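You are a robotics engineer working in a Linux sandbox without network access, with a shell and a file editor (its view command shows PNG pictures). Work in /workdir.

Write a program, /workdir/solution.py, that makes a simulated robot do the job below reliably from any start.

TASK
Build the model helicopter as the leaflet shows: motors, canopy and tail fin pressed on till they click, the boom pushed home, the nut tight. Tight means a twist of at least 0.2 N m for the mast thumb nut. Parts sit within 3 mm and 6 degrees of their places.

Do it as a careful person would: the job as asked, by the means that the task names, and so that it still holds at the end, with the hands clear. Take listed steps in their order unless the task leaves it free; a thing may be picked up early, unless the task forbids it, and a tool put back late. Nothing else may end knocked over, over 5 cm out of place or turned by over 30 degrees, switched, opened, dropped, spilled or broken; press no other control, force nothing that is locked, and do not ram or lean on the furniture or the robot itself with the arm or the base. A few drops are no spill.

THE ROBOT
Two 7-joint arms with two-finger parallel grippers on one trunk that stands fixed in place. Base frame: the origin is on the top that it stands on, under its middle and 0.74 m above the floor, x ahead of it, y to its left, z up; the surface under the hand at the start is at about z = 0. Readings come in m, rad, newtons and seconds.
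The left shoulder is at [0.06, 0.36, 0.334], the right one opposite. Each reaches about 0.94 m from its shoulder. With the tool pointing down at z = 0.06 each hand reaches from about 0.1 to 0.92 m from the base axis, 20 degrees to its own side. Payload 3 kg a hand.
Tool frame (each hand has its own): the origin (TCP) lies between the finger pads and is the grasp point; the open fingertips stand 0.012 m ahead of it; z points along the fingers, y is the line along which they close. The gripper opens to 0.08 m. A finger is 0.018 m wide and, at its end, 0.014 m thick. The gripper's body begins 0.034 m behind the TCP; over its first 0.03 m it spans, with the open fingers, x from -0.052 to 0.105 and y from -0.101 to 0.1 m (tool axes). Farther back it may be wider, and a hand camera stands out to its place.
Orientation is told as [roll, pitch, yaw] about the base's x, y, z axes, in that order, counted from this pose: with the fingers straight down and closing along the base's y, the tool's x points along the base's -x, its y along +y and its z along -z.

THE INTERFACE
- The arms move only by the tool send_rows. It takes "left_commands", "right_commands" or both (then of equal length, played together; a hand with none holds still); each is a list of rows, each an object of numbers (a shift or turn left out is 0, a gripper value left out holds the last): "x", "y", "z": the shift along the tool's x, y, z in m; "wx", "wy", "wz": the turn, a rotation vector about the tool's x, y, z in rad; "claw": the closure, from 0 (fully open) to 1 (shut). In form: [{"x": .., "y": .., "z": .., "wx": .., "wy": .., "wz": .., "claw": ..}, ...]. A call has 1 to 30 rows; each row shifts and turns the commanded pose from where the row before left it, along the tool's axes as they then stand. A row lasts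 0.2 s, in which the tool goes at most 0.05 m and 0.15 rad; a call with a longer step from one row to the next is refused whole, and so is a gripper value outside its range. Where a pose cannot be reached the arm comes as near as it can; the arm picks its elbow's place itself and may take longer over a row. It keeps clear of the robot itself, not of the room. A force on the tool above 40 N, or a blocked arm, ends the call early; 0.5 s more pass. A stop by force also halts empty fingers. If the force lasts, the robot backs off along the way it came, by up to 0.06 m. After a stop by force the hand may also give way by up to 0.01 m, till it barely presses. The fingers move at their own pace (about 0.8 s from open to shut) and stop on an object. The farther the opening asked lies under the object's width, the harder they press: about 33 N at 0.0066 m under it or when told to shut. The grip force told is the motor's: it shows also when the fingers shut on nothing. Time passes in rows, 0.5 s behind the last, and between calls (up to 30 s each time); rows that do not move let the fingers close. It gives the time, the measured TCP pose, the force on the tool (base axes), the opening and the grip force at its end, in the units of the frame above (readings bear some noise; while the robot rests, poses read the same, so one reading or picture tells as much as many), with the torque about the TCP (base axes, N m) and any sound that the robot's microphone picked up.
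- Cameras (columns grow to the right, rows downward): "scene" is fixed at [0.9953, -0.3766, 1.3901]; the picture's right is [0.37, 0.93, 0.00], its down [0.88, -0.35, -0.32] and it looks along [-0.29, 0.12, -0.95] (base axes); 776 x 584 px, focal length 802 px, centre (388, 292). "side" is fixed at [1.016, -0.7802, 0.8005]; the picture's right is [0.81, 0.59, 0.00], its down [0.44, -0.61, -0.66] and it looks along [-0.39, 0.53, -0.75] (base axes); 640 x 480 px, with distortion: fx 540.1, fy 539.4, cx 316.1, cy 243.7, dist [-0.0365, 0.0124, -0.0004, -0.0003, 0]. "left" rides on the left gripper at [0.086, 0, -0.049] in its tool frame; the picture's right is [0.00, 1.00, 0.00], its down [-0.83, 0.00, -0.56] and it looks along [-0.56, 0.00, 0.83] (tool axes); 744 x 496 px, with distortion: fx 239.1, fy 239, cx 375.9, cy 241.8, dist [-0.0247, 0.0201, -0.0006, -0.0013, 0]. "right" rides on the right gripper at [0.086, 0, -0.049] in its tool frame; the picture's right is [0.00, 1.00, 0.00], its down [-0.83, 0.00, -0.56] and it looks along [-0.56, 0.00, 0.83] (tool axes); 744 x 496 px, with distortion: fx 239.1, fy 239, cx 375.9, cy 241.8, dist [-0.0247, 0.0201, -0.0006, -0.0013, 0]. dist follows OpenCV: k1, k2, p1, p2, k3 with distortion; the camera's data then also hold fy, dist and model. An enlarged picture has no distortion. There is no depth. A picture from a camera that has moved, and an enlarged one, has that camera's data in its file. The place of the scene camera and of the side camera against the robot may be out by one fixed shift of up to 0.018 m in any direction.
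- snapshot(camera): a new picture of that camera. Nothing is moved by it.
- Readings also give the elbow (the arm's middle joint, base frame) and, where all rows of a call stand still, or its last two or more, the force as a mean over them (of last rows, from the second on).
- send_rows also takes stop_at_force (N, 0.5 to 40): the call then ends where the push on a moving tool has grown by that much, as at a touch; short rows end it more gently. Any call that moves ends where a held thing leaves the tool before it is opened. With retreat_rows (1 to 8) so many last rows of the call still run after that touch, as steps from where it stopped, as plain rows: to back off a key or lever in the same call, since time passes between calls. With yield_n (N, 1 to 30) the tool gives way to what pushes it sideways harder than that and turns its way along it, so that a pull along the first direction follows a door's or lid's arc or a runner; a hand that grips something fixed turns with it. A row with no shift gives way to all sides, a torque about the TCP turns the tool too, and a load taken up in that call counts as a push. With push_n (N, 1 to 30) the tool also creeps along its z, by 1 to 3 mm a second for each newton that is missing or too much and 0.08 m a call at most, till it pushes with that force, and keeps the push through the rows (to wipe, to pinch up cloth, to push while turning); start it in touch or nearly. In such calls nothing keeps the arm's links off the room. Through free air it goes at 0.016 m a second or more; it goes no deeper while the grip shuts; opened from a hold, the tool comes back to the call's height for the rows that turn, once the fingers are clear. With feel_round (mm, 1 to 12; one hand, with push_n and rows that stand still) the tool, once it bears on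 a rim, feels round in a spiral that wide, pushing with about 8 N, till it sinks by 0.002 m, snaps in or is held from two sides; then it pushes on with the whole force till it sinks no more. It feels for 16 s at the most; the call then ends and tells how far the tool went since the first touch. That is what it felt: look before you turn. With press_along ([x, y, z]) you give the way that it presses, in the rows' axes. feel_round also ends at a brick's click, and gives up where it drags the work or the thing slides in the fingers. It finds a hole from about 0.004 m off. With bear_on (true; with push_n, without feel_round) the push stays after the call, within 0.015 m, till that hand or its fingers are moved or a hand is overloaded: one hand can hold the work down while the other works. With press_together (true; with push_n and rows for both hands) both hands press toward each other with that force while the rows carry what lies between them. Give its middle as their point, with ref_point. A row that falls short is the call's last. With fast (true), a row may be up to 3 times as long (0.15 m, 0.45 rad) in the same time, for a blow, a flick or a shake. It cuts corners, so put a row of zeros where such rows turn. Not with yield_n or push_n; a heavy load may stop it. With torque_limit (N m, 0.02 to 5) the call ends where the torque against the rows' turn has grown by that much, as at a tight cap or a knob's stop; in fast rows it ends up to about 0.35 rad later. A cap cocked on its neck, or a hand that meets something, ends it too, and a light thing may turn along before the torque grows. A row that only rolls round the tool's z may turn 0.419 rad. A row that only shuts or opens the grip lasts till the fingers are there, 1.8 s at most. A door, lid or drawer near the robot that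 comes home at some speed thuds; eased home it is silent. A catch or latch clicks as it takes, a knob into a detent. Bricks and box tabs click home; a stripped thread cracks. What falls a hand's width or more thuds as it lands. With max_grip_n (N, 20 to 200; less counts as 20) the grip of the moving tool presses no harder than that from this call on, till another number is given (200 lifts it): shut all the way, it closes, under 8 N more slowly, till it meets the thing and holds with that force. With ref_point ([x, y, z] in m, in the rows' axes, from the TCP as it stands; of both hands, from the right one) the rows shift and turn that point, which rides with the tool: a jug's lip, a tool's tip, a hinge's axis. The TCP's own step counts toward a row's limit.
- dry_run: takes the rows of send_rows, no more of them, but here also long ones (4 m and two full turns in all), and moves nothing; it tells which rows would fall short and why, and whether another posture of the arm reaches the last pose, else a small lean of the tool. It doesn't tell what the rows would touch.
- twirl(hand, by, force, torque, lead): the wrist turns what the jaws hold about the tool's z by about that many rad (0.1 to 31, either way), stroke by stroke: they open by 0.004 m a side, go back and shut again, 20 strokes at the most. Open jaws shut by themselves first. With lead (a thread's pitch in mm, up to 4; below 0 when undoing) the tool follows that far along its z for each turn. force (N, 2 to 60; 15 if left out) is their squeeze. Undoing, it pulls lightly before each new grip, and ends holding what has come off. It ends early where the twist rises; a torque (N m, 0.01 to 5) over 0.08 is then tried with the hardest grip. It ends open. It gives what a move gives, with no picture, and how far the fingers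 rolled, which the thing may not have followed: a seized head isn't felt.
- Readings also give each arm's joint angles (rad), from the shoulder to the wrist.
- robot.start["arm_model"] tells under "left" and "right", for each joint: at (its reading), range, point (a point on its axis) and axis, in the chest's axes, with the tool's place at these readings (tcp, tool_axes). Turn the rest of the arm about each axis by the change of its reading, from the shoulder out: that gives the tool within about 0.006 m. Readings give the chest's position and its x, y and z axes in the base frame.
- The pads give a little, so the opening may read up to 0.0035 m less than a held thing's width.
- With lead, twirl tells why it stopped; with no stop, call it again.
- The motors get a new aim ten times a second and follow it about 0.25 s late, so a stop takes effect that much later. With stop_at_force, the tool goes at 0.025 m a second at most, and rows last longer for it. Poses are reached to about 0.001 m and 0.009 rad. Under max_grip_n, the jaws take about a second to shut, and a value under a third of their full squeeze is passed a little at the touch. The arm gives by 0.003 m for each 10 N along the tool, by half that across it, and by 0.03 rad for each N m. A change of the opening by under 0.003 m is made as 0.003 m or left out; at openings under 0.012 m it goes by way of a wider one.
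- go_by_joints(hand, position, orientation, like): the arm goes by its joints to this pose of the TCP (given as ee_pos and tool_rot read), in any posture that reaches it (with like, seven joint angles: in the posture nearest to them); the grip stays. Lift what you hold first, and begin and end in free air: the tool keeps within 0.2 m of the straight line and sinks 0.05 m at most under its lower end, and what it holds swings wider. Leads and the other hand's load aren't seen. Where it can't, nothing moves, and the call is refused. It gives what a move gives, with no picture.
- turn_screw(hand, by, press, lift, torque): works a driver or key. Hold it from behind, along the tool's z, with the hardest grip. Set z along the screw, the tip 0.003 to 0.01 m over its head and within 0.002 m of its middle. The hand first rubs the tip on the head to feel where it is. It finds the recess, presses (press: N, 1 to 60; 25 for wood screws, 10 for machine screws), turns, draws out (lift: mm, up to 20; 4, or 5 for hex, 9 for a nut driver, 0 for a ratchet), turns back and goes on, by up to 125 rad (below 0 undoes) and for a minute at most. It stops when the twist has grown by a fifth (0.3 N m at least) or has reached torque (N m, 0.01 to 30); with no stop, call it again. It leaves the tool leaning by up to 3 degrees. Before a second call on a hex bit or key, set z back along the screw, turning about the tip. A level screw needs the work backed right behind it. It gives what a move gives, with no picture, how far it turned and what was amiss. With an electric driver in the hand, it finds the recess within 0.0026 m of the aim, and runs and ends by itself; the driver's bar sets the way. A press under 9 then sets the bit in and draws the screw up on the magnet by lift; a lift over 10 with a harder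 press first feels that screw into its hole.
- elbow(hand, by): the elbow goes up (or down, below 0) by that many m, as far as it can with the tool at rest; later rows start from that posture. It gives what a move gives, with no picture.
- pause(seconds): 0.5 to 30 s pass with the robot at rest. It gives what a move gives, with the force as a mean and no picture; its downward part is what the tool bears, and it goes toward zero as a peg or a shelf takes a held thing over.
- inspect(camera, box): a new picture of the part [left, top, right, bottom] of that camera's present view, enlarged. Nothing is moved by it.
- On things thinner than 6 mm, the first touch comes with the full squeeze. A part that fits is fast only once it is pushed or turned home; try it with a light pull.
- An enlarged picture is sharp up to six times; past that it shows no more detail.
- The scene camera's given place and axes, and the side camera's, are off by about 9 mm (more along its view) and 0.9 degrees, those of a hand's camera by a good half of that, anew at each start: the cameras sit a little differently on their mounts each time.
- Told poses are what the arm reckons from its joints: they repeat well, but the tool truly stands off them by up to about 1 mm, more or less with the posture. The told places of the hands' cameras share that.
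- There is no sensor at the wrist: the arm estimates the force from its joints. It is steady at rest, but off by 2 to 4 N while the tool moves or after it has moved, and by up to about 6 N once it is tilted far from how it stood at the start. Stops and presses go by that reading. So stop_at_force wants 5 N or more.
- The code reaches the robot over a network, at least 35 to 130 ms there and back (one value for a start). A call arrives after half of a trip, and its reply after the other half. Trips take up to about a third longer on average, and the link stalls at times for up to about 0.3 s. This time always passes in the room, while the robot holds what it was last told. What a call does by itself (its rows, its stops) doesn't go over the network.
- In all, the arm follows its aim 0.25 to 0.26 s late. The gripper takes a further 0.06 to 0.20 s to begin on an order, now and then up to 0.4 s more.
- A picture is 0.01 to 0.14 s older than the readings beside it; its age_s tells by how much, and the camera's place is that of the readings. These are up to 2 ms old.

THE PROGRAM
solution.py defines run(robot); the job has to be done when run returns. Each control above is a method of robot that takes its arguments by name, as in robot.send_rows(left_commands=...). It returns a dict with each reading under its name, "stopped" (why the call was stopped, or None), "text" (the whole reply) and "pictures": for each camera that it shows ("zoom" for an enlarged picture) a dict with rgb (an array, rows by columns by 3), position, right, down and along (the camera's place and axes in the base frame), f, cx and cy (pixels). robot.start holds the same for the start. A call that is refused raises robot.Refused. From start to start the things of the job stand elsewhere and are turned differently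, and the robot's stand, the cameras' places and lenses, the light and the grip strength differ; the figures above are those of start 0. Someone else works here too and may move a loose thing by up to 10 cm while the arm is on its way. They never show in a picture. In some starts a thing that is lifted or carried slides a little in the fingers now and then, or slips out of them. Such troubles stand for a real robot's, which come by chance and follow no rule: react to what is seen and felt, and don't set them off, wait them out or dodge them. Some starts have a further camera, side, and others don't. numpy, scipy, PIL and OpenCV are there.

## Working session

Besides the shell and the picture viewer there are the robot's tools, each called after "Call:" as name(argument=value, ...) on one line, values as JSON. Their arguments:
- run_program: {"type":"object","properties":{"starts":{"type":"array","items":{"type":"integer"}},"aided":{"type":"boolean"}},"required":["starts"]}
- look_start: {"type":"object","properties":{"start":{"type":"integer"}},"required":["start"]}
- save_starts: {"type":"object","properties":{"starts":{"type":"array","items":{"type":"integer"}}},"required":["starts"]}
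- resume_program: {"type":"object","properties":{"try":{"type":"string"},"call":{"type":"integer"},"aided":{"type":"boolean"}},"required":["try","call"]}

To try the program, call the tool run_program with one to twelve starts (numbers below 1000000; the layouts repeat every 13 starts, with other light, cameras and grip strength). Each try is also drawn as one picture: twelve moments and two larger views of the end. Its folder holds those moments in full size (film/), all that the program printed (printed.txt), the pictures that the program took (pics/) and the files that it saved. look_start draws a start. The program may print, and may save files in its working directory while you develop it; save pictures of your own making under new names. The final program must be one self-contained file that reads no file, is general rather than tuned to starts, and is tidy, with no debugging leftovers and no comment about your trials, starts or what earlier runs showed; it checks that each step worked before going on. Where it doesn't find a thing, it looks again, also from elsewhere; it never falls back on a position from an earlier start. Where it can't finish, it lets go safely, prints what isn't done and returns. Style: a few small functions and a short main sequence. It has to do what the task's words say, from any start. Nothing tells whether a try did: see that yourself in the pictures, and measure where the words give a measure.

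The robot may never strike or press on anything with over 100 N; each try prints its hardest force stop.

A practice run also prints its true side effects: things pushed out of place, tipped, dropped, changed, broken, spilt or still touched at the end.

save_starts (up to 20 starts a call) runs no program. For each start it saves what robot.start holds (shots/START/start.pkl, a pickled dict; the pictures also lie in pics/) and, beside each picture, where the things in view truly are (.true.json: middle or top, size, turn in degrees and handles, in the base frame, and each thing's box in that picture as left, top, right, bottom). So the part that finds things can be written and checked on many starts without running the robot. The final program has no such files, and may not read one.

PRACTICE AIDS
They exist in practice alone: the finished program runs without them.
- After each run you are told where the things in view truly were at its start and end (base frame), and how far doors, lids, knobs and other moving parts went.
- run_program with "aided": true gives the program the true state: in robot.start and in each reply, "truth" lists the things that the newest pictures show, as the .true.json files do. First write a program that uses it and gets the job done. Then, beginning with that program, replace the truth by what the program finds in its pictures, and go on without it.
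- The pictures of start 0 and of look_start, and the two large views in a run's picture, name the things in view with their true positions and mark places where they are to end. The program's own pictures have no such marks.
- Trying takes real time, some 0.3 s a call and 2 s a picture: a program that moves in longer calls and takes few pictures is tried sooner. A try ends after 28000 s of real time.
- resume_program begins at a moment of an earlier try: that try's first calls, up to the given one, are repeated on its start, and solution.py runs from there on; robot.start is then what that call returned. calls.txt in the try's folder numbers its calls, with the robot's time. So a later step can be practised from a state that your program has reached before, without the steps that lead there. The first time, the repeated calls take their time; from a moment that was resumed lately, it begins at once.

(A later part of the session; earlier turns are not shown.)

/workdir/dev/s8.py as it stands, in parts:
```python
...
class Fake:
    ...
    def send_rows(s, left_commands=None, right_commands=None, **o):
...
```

```bash
cd /workdir; cp old/solution_033.py solution.py; md5sum solution.py runs/033_start802/solution.py
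```

```text
83ae30e0b9460d0bd4a1d3945582c451  solution.py
83ae30e0b9460d0bd4a1d3945582c451  runs/033_start802/solution.py
```

```bash
cd /workdir; cat dev/s8.py | cut -c1-240; grep -l -i "undo" dev/*.py; grep -l -i "undo" runs/*/printed.txt runs/*/log.txt 2>/dev/null | head -20; for s in 600 601 602 603; do echo $s; awk '/===== nut/,0' runs/030_start$s/log.txt | grep -E "twist|twirl|torque|TRUTH" | cut -c1-250; done
```

```text
# offline: the whole sequence with an ideal robot; usage s8.py K [lying]
import sys, time, pickle
argv = sys.argv[1:]
exec(open('solution.py').read())
class Fake:
    class Refused(Exception): pass
    def __init__(s, k):
        s.start = pickle.load(open(f'shots/{k}/start.pkl', 'rb')); s.r = {a: b for a, b in s.start.items() if a != 'pictures'}; s.r.update(stopped=None, text='heard: snap rose', clock=0); s.T = {}; s.rows = 0
    def dry_run(s, **k): return dict(text='every row is in reach')
    def twirl(s, **k): return dict(s.r)
    def send_rows(s, left_commands=None, right_commands=None, **o):
        side, rows = ('left', left_commands) if left_commands else ('right', right_commands); arm = s.b.arms[side == 'right']
        T = frame(1000 * np.array(s.r[side + '_ee_pos'])); T[:3, :3] = Rotation.from_euler('xyz', s.r[side + '_tool_rot']).as_matrix() * (-1, 1, -1)
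        for r in rows:
            v = np.array([r.get(a, 0) for a in ('x', 'y', 'z', 'wx', 'wy', 'wz')]); assert norm(v[:3]) <= .05 and norm(v[3:]) <= .15, v
            T = T @ frame(v[:3] * 1000, np.degrees(v[3:]))
            if 'claw' in r: s.r[side + '_opening'] = .08 * (1 - r['claw']) if r['claw'] < 1 else s.width / 1000
            if arm.part and s.trace is not None: s.trace.append(T[:3, 3])
        s.rows += len(rows); s.r[side + '_ee_pos'] = T[:3, 3] / 1000; s.r[side + '_tool_rot'] = Rotation.from_matrix(T[:3, :3] * (-1, 1, -1)).as_euler('xyz')
        return dict(s.r, stopped='torque' if 'torque_limit' in o else None)
def measure(arm, what, bodies, pose, *a):
    class P: tool = arm.pose
    return pose, P
_grasp = grasp
def grasp(bench, arm, name, grip): bench.arms[0].robot.width = width_of(name, grip) - 1; _grasp(bench, arm, name, grip)
def bench_of(k):
    S = pickle.load(open(f'runs/020_start{k}/S.pkl', 'rb')); f = Fake(k); b = f.b = Bench(f); f.trace = None; f.width = 0
    for arm in b.arms:
        arm.overview = lambda x, y, a=arm: TopView([Picture(d, p) for d, p, _ in S['tiles'][a.side]], (x - 250, y - 380), (500, 760))
        arm.bear = lambda *a, arm=arm: setattr(arm, 'clicked', True)
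    b.survey(0); return b
if __name__ == '__main__':
    quiet = say; say = lambda *a: a[0].startswith(('  plan', '  grip', '  spot', 'TROUBLE')) and print(*a)
    t = time.time(); b = bench_of(argv[0]); f = b.arms[0].robot; print('survey %.0fs' % (time.time() - t)); NOW['calls'] = 'x'
    rng = np.random.default_rng(0)
    for st in STEPS:
        if len(argv) > 1 and PARTS[st.name].radius < 55 and st.name not in ('swash plate', 'white gear', 'grey gear') and (len(argv) < 3 or st.name in argv[2:]):
            keep = dict(b.loose), dict(b.fitted), set(b.home); res = []; loud, say = say, lambda *a: None
            for n in range(int(argv[1])):
                p = PARTS[st.name]; obs = cKDTree(b.obstacles(st.name)[:, :2])
                while True:
                    T = at_rest(p, b.board @ level(*rng.uniform((-100, -200), (140, 200)), 0, rng.uniform(0, 360)) @ frame(turn=[(90, 0, 0), (-90, 0, 0), (0, 80, 0)][n % (3 if st.name == 'fin' else 2)] if p.period else (0, -90, 0)))
                    if obs.query(apply(T, p.points[::9])[:, :2])[0].min() > 6: break
                b.loose[st.name] = T; t = time.time(); direct = bool(b.plan(st))
                try: fit(b, st); res.append('D' if direct else 'R')
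                except Trouble as e: res.append('x:' + str(e)[:14])
                for a in b.arms: a.part = a.steadies = None
                b.loose, b.fitted, b.home = dict(keep[0]), dict(keep[1]), set(keep[2])
            say = loud; print(st.name, res, flush=True)
        t = time.time(); f.rows = 0; f.trace = []; print('==', st.name); fit(b, st)
        if len(argv) == 1: print('   %.1fs rows %d' % (time.time() - t, f.rows), ' '.join('%.0f' % p[2] for p in f.trace[3:60]))
dev/y4.py
runs/027_start200/log.txt
runs/027_start201/log.txt
runs/027_start202/log.txt
runs/027_start203/log.txt
runs/027_start204/log.txt
runs/027_start205/log.txt
runs/027_start206/log.txt
runs/027_start207/log.txt
runs/027_start208/log.txt
runs/027_start209/log.txt
600
 619  849s     twirl right {} [ 557.  -206.   204.6] F [-0.1, -0.9, -2.8] open 0.0344 ['fingers rolled: 12.566']
 626  904s     twirl right {} [ 556.5 -206.1  201.4] F [0.5, -0.1, -3.2] open 0.0345 ['fingers rolled: 12.566']
 633  967s     twirl right {} [ 556.4 -205.8  200.2] F [0.2, 0.7, -1.4] open 0.0339 ['fingers rolled: 11.746', 'stopped: the twist at the wrist rose to the torque asked for']
 642  979s     send_rows right {'torque_limit': 0.28} [ 556.  -205.8  201.6] F [-1.3, -1.0, -1.2] open 0.0207 ['stopped in row 3 (right hand): the torque grew by the amount asked']
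 644  980s   twist True ([0.557, -0.205, 0.196], 103.0, 0, [0.186, 0.206])
 646  982s     send_rows right {'torque_limit': 0.28} [ 555.9 -205.8  201.4] F [-1.8, 0.4, -2.4] open 0.0207 ['stopped in row 3 (right hand): the torque grew by the amount asked']
 648  984s   twist True ([0.557, -0.205, 0.196], 103.0, 0, [0.186, 0.206])
 650  987s     send_rows right {'torque_limit': 0.28} [ 555.8 -205.8  201.3] F [0.1, 0.9, -2.1] open 0.0207 ['stopped in row 3 (right hand): the torque grew by the amount asked']
 652  988s   twist True ([0.556, -0.205, 0.196], 102.0, 0, [0.186, 0.206])
 661  999s   TRUTH ([0.556, -0.205, 0.196], 102.0, 0, [0.186, 0.206]) ([0.556, -0.216, 0.104], 89.0, 0, [0.009, 0.198])
601
 633  849s     twirl right {} [ 558.6 -201.8  202.5] F [-0.6, -0.5, -0.1] open 0.0346 ['fingers rolled: 12.566']
 640  905s     twirl right {} [ 558.2 -201.1  200.3] F [0.3, 0.0, -0.7] open 0.0346 ['fingers rolled: 12.566']
 651  971s     twirl right {} [ 558.6 -200.1  198.4] F [-0.5, -0.1, -0.2] open 0.0341 ['fingers rolled: 11.921', 'stopped: the twist at the wrist rose to the torque asked for']
 659  980s     send_rows right {'torque_limit': 0.28} [ 557.7 -199.   199.7] F [0.1, 0.8, -0.3] open 0.0209 ['stopped in row 3 (right hand): the torque grew by the amount asked']
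 661  982s   twist True ([0.558, -0.2, 0.196], 102.0, 0, [0.186, 0.206])
 663  984s     send_rows right {'torque_limit': 0.28} [ 558.2 -199.9  199.5] F [0.4, -0.1, 0.3] open 0.0209 ['stopped in row 3 (right hand): the torque grew by the amount asked']
 665  986s   twist True ([0.558, -0.2, 0.196], 102.0, 0, [0.186, 0.206])
 667  988s     send_rows right {'torque_limit': 0.28} [ 558.7 -199.6  200.4] F [-0.8, 0.7, 0.3] open 0.0209 ['stopped in row 3 (right hand): the torque grew by the amount asked']
 669  990s   twist True ([0.558, -0.2, 0.196], 102.0, 0, [0.186, 0.206])
 678 1000s   TRUTH ([0.558, -0.2, 0.196], 102.0, 0, [0.186, 0.206]) ([0.558, -0.211, 0.104], 89.0, 0, [0.009, 0.198])
602
 602  888s     twirl right {} [ 551.6 -205.5  203.7] F [0.3, -0.6, 0.5] open 0.0344 ['fingers rolled: 12.566']
 609  945s     twirl right {} [ 550.8 -204.8  201.1] F [0.6, -0.5, 1.0] open 0.0344 ['fingers rolled: 12.566']
 617 1002s     twirl right {} [ 551.2 -204.6  200.2] F [0.2, 0.1, 0.1] open 0.0341 ['fingers rolled: 12.566']
 624 1021s     twirl right {} [ 550.1 -204.4  199.6] F [0.0, 0.2, 0.7] open 0.0332 ['fingers rolled: 0.035', 'stopped: the twist at the wrist rose to the torque asked for']
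 636 1036s     send_rows right {'torque_limit': 0.28} [ 549.6 -204.1  199.8] F [-0.6, -1.0, -0.6] open 0.0208 ['stopped in row 4 (right hand): the torque grew by the amount asked']
 638 1038s   twist True ([0.55, -0.204, 0.196], 99.0, 0, [0.186, 0.206])
 640 1045s     send_rows right {'torque_limit': 0.28} [ 549.9 -203.7  199.7] F [-0.2, 1.1, -0.1] open 0.0208 []
 642 1048s   twist False ([0.55, -0.204, 0.196], 96.0, 0, [0.186, 0.206])
 644 1051s     send_rows right {'torque_limit': 0.28} [ 549.6 -203.9  199.6] F [-0.7, 0.4, 0.8] open 0.0208 ['stopped in row 6 (right hand): the torque grew by the amount asked']
 646 1054s   twist True ([0.548, -0.204, 0.196], 96.0, 0, [0.186, 0.206])
 655 1064s   TRUTH ([0.548, -0.204, 0.196], 96.0, 0, [0.186, 0.206]) ([0.548, -0.215, 0.104], 88.0, 0, [0.009, 0.198])
603
 591  836s     twirl right {} [ 561.1 -202.5  202.8] F [0.2, 0.7, 1.2] open 0.0344 ['fingers rolled: 12.566']
 602  895s     twirl right {} [ 559.8 -202.2  201.8] F [-0.4, 0.2, 0.0] open 0.0344 ['fingers rolled: 12.566']
 609  959s     twirl right {} [ 559.4 -201.6  198.7] F [0.1, -1.2, 0.3] open 0.034 ['fingers rolled: 11.746', 'stopped: the twist at the wrist rose to the torque asked for']
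 617  975s     send_rows right {'torque_limit': 0.28} [ 557.9 -201.9  201. ] F [0.2, -1.7, 0.3] open 0.0208 []
 619  978s   twist False ([0.557, -0.201, 0.196], 94.0, 0, [0.186, 0.206])
 621  980s     send_rows right {'torque_limit': 0.28} [ 557.9 -201.6  200.6] F [-0.6, 0.4, 1.4] open 0.0208 ['stopped in row 5 (right hand): the torque grew by the amount asked']
 623  982s   twist True ([0.557, -0.201, 0.196], 95.0, 0, [0.186, 0.206])
 625  988s     send_rows right {'torque_limit': 0.28} [ 558.2 -202.   200.7] F [0.0, -2.6, 1.5] open 0.0208 []
 627  991s   twist False ([0.555, -0.2, 0.196], 93.0, 0, [0.186, 0.206])
 628 1026s     twirl right {} [ 554.6 -201.9  200.5] F [-1.5, -0.2, 0.5] open 0.0336 ['fingers rolled: 1.99', 'stopped: the twist at the wrist rose to the torque asked for']
 639 1040s     send_rows right {'torque_limit': 0.28} [ 548.5 -202.7  200.6] F [-0.5, -0.3, 0.8] open 0.0208 ['stopped in row 6 (right hand): the torque grew by the amount asked']
 641 1042s   twist True ([0.547, -0.202, 0.196], 91.0, 0, [0.186, 0.206])
 643 1046s     send_rows right {'torque_limit': 0.28} [ 548.7 -202.6  200.1] F [-1.3, -0.1, 0.1] open 0.0208 ['stopped in row 8 (right hand): the torque grew by the amount asked']
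 645 1048s   twist True ([0.547, -0.202, 0.196], 89.0, 0, [0.186, 0.206])
 647 1051s     send_rows right {'torque_limit': 0.28} [ 548.8 -202.7  200. ] F [-0.8, -1.1, 0.9] open 0.0208 ['stopped in row 7 (right hand): the torque grew by the amount asked']
 649 1053s   twist True ([0.547, -0.202, 0.196], 90.0, 0, [0.186, 0.206])
 658 1064s   TRUTH ([0.547, -0.202, 0.196], 90.0, 0, [0.186, 0.206]) ([0.546, -0.213, 0.104], 85.0, 0, [0.009, 0.198])
```

```bash
cd /workdir; cat dev/y4.py | cut -c1-260; for s in 200 201 202 203 204 205 206 207 208 209; do echo $s; awk '/===== nut/,0' runs/027_start$s/log.txt | grep -i -E "twist |undo" | grep -v send_rows | sed 's/([^)]*)//g; s/  */ /g' | cut -c1-330 | grep -v twirl; done
```

```text
def _undo(o, bench, step):
    if step.name not in bench.home: return
    arm = bench.workers(step)[0]; top = arm.aim
    arm.move(level(z=-30) @ arm.aim, step=10); start = arm.aim
    def tz(n): return np.mean([arm.robot.pause(seconds=0.5)[arm.side + '_ft_torque'][2] for _ in range(n)])
    arm.open_to(0); base = tz(10); prof = []
    for k in range(10):
        arm.follow(arm.aim @ level(yaw=-2)); prof.append(round(float(tz(4) - base), 2))
    say('  UNDO', prof, 'grip', arm.reply[arm.side + '_gripper_force'])
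    arm.open_to(34); arm.move(start); arm.move(top, step=10)
hook(None, 'tighten', _undo)
200
 645 982s twist True 
 649 987s twist True 
 653 996s twist False 
 716 1060s UNDO [-0.23, -0.26, -0.25, -0.21, -0.27, -0.22, -0.17, -0.17, -0.11, -0.02] grip 32.4
201
 628 971s twist True 
 632 976s twist True 
 636 982s twist True 
 699 1048s UNDO [-0.32, -0.15, -0.21, -0.16, -0.16, -0.09, -0.1, -0.07, -0.1, -0.07] grip 39.0
202
 610 938s twist True 
 614 944s twist True 
 618 950s twist True 
 681 1014s UNDO [-0.14, -0.42, -0.16, -0.19, -0.15, -0.22, -0.23, -0.05, -0.11, -0.17] grip 35.9
203
 668 1079s twist True 
 672 1085s twist True 
 676 1092s twist True 
 739 1160s UNDO [-0.2, -0.36, -0.22, -0.19, -0.02, 0.03, 0.06, 0.04, -0.17, -0.27] grip 43.8
204
 604 915s twist True 
 608 919s twist True 
 612 923s twist True 
 675 986s UNDO [-0.29, -0.11, -0.17, -0.16, -0.27, -0.12, 0.08, -0.05, -0.09, 0.01] grip 42.2
205
 606 952s twist True 
 610 958s twist True 
 614 963s twist True 
 677 1029s UNDO [-0.31, -0.27, -0.23, -0.23, -0.26, -0.15, -0.28, -0.21, -0.23, -0.47] grip 44.4
206
 654 1048s twist True 
 658 1055s twist True 
 662 1064s twist False 
 725 1132s UNDO [-0.19, -0.15, -0.08, 0.04, -0.02, -0.09, -0.11, -0.22, -0.25, -0.33] grip 37.4
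207
 614 1000s twist True 
 618 1008s twist True 
 622 1014s twist True 
 685 1083s UNDO [-0.28, -0.27, -0.26, -0.19, -0.17, -0.15, -0.14, -0.09, -0.19, -0.28] grip 35.3
208
 634 964s twist True 
 638 969s twist True 
 642 973s twist True 
 705 1036s UNDO [-0.17, -0.22, -0.17, -0.11, -0.12, -0.06, -0.05, -0.09, 0.04, -0.06] grip 29.4
209
 581 942s twist True 
 585 947s twist True 
 589 952s twist True 
 652 1019s UNDO [-0.29, -0.34, -0.21, -0.2, -0.23, -0.19, -0.19, -0.19, -0.16, -0.1] grip 40.5
```

```bash
cd /workdir; cat > dev/g1.py <<'EOF'
import numpy as np
np.set_printoptions(suppress=True, precision=2, linewidth=220)
def run(robot):
    r = robot.start
    side = max(('left', 'right'), key=lambda s: r[s + '_ee_pos'][2] * (r[s + '_ee_pos'][2] < 0.25))
    other = 'left' if side == 'right' else 'right'
    def send(rows, **k): return robot.send_rows(**{side + '_commands': rows}, **k)
    def read():
        rs = [robot.pause(seconds=0.6) for _ in range(3)]
        return (np.degrees(rs[0][side + '_tool_rot'][2]), np.mean([x[side + '_ft_torque'][2] for x in rs]),
                np.mean([x[other + '_ft_force'][0] for x in rs]), *np.mean([x[side + '_ft_force'] for x in rs], 0))
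    def profile(shut, n=22, d=0.012):
        send([{'wz': 0.04}, {}, {'wz': -0.04}])
        if shut: print('grip', send([{'claw': 1.0}])[side + '_gripper_force'])
        out = [read()]
        for k in range(n):
            send([{'wz': -d}]); out.append(read())
        if not shut: send([{'wz': n * d / 3}] * 3)
        return np.array(out).T
    a, b, c = profile(False), profile(False), profile(True)
    for name, p in (('free', a), ('free', b), ('held', c)):
        print(name, 'yaw', p[0]); print(name, 'tz ', p[1])
    print('held-free', c[1] - (a[1] + b[1]) / 2)
    print('other Fx ', c[2] - c[2][0]); print('Fx', c[3]); print('Fy', c[4]); print('Fz', c[5])
EOF
cp dev/g1.py solution.py
```

```text
(no output)
```

Call:
resume_program(try="033_start802", call=696, aided=true)

```text
start 802: the program ran to its end; ended at 1394 s after 279 calls; force stops 0; side effects: kh nut is still touched; kh fin is still touched; picture: runs/045_start802/film.png
truly, at the start (base frame, m): helicopter chassis middle [0.516, -0.257, 0.104], turned 89.0 degrees; flight battery middle [0.434, -0.41, 0.019], turned 93.0 degrees; white main gear middle [0.465, 0.157, 0.016], turned 89.0 degrees; grey main gear middle [0.568, 0.156, 0.016], turned 89.0 degrees; swash plate middle [0.656, -0.207, 0.016], turned 89.0 degrees; mast sleeve middle [0.657, -0.147, 0.022], turned 89.0 degrees; black rotor middle [0.542, -0.604, 0.017], turned 179.0 degrees; yellow rotor middle [0.542, -0.544, 0.017], turned 179.0 degrees; balance bar middle [0.523, -0.488, 0.016], turned 89.0 degrees; tail boom middle [0.664, 0.077, 0.03], turned 89.0 degrees; red motor middle [0.655, -0.327, 0.026], turned 89.0 degrees; blue motor middle [0.655, -0.272, 0.033], turned 89.0 degrees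; helicopter canopy middle [0.644, -0.415, 0.031], turned 89.0 degrees; mast thumb nut middle [0.658, -0.092, 0.019], turned 89.0 degrees; tail fin middle [0.584, 0.064, 0.03], turned 89.0 degrees; helicopter project board middle [0.546, -0.216, 0.011], turned 89.0 degrees
truly, at the end (base frame, m): helicopter chassis middle [0.5, -0.256, 0.104], turned 88.0 degrees; flight battery middle [0.498, -0.322, 0.051], turned 88.0 degrees; white main gear middle [0.501, -0.246, 0.078], turned 87.0 degrees; grey main gear middle [0.501, -0.246, 0.092], turned 132.0 degrees; swash plate middle [0.501, -0.246, 0.105], turned 88.0 degrees; mast sleeve middle [0.501, -0.246, 0.141], turned 89.0 degrees; black rotor middle [0.501, -0.246, 0.12], turned -91.0 degrees; yellow rotor middle [0.501, -0.246, 0.162], turned 89.0 degrees; balance bar middle [0.501, -0.246, 0.177], turned 89.0 degrees; tail boom middle [0.508, -0.095, 0.053], turned 87.0 degrees; red motor middle [0.5, -0.281, 0.059], turned 43.0 degrees; blue motor middle [0.502, -0.21, 0.065], turned -136.0 degrees; helicopter canopy middle [0.498, -0.338, 0.063], turned 88.0 degrees; mast thumb nut middle [0.501, -0.246, 0.196], turned 94.0 degrees; tail fin middle [0.513, -0.004, 0.074], turned 86.0 degrees; helicopter project board middle [0.546, -0.217, 0.011], turned 89.0 degrees
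grip 34.9
free yaw [-3.21 -2.29 -1.78 -0.97 -0.52  0.34  0.92  1.72  2.23  3.09  3.61  4.47  4.98  6.02  6.53  7.39  7.91  8.71  9.22 10.08 10.49 11.4  11.92]
free tz  [-0.09 -0.07 -0.1  -0.05 -0.11 -0.05 -0.07 -0.07 -0.04 -0.06 -0.06  0.01  0.02  0.08  0.04  0.03  0.04  0.05  0.11  0.08  0.1   0.02 -0.01]
free yaw [-3.21 -2.41 -1.89 -0.92 -0.4   0.52  0.97  1.89  2.41  3.21  3.72  4.58  5.1   6.13  6.59  7.51  8.02  8.77  9.28 10.2  10.71 11.52 11.97]
free tz  [ 0.07  0.07  0.06  0.04  0.07  0.07  0.04 -0.02 -0.01 -0.02  0.06  0.06  0.03  0.08  0.13  0.09  0.08  0.07  0.07  0.06  0.12  0.1   0.06]
held yaw [-3.09 -2.81 -1.78 -1.09 -0.8   0.    0.69  1.38  2.06  2.81  3.5   4.3   5.1   5.84  6.59  7.22  7.62  8.37  9.28  9.8  10.71 11.29 12.2 ]
held tz  [-0.04 -0.23 -0.19 -0.22 -0.29 -0.27 -0.36 -0.4  -0.34 -0.33 -0.33 -0.29 -0.2  -0.21 -0.24 -0.24 -0.24 -0.23 -0.14 -0.16 -0.2  -0.16 -0.13]
held-free [-0.03 -0.23 -0.18 -0.21 -0.27 -0.27 -0.34 -0.35 -0.31 -0.28 -0.33 -0.33 -0.23 -0.29 -0.32 -0.3  -0.29 -0.29 -0.24 -0.23 -0.31 -0.22 -0.15]
other Fx  [ 0.   -0.1  -0.13 -0.13 -0.03 -0.23 -0.33 -0.27 -0.33 -0.4  -0.43 -0.43 -0.43 -0.5  -0.47 -0.47 -0.43 -0.47 -0.53 -0.43 -0.43 -0.4  -0.4 ]
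Fx [1.27 1.07 1.13 1.67 1.63 1.87 2.33 2.1  2.23 2.1  2.1  2.4  2.03 2.37 1.5  1.67 1.17 0.93 0.7  0.6  0.8  0.67 0.83]
Fy [-1.57 -0.7  -1.03 -1.27 -1.1  -0.47 -0.77 -1.37 -1.47 -1.47 -0.87 -1.2  -1.37 -0.87 -1.13 -1.57 -1.37 -2.17 -2.4  -2.27 -2.03 -2.37 -2.47]
Fz [ 0.    0.17  0.17  0.03  0.03  0.03 -0.2  -0.67 -0.73 -0.13 -0.23 -0.4  -0.47 -0.23 -0.17 -0.5  -0.53 -0.17 -0.6  -0.47  0.17 -0.13 -0.17]
```

```bash
cd /workdir; cp old/solution_033.py solution.py; md5sum solution.py
```

```text
83ae30e0b9460d0bd4a1d3945582c451  solution.py
```

```bash
cd /workdir; md5sum solution.py runs/033_start80?/solution.py | awk '{print $1}' | sort | uniq -c; wc -l solution.py; python3 -c "
import solution; print(callable(solution.run))"; grep -n -E "open\(|pickle|truth|print\(" solution.py; rm -rf __pycache__
```

```text
     11 83ae30e0b9460d0bd4a1d3945582c451
1368 solution.py
True
1367:        print(f'Not done: {", ".join(step.name for step in left)}; {trouble}.')
```

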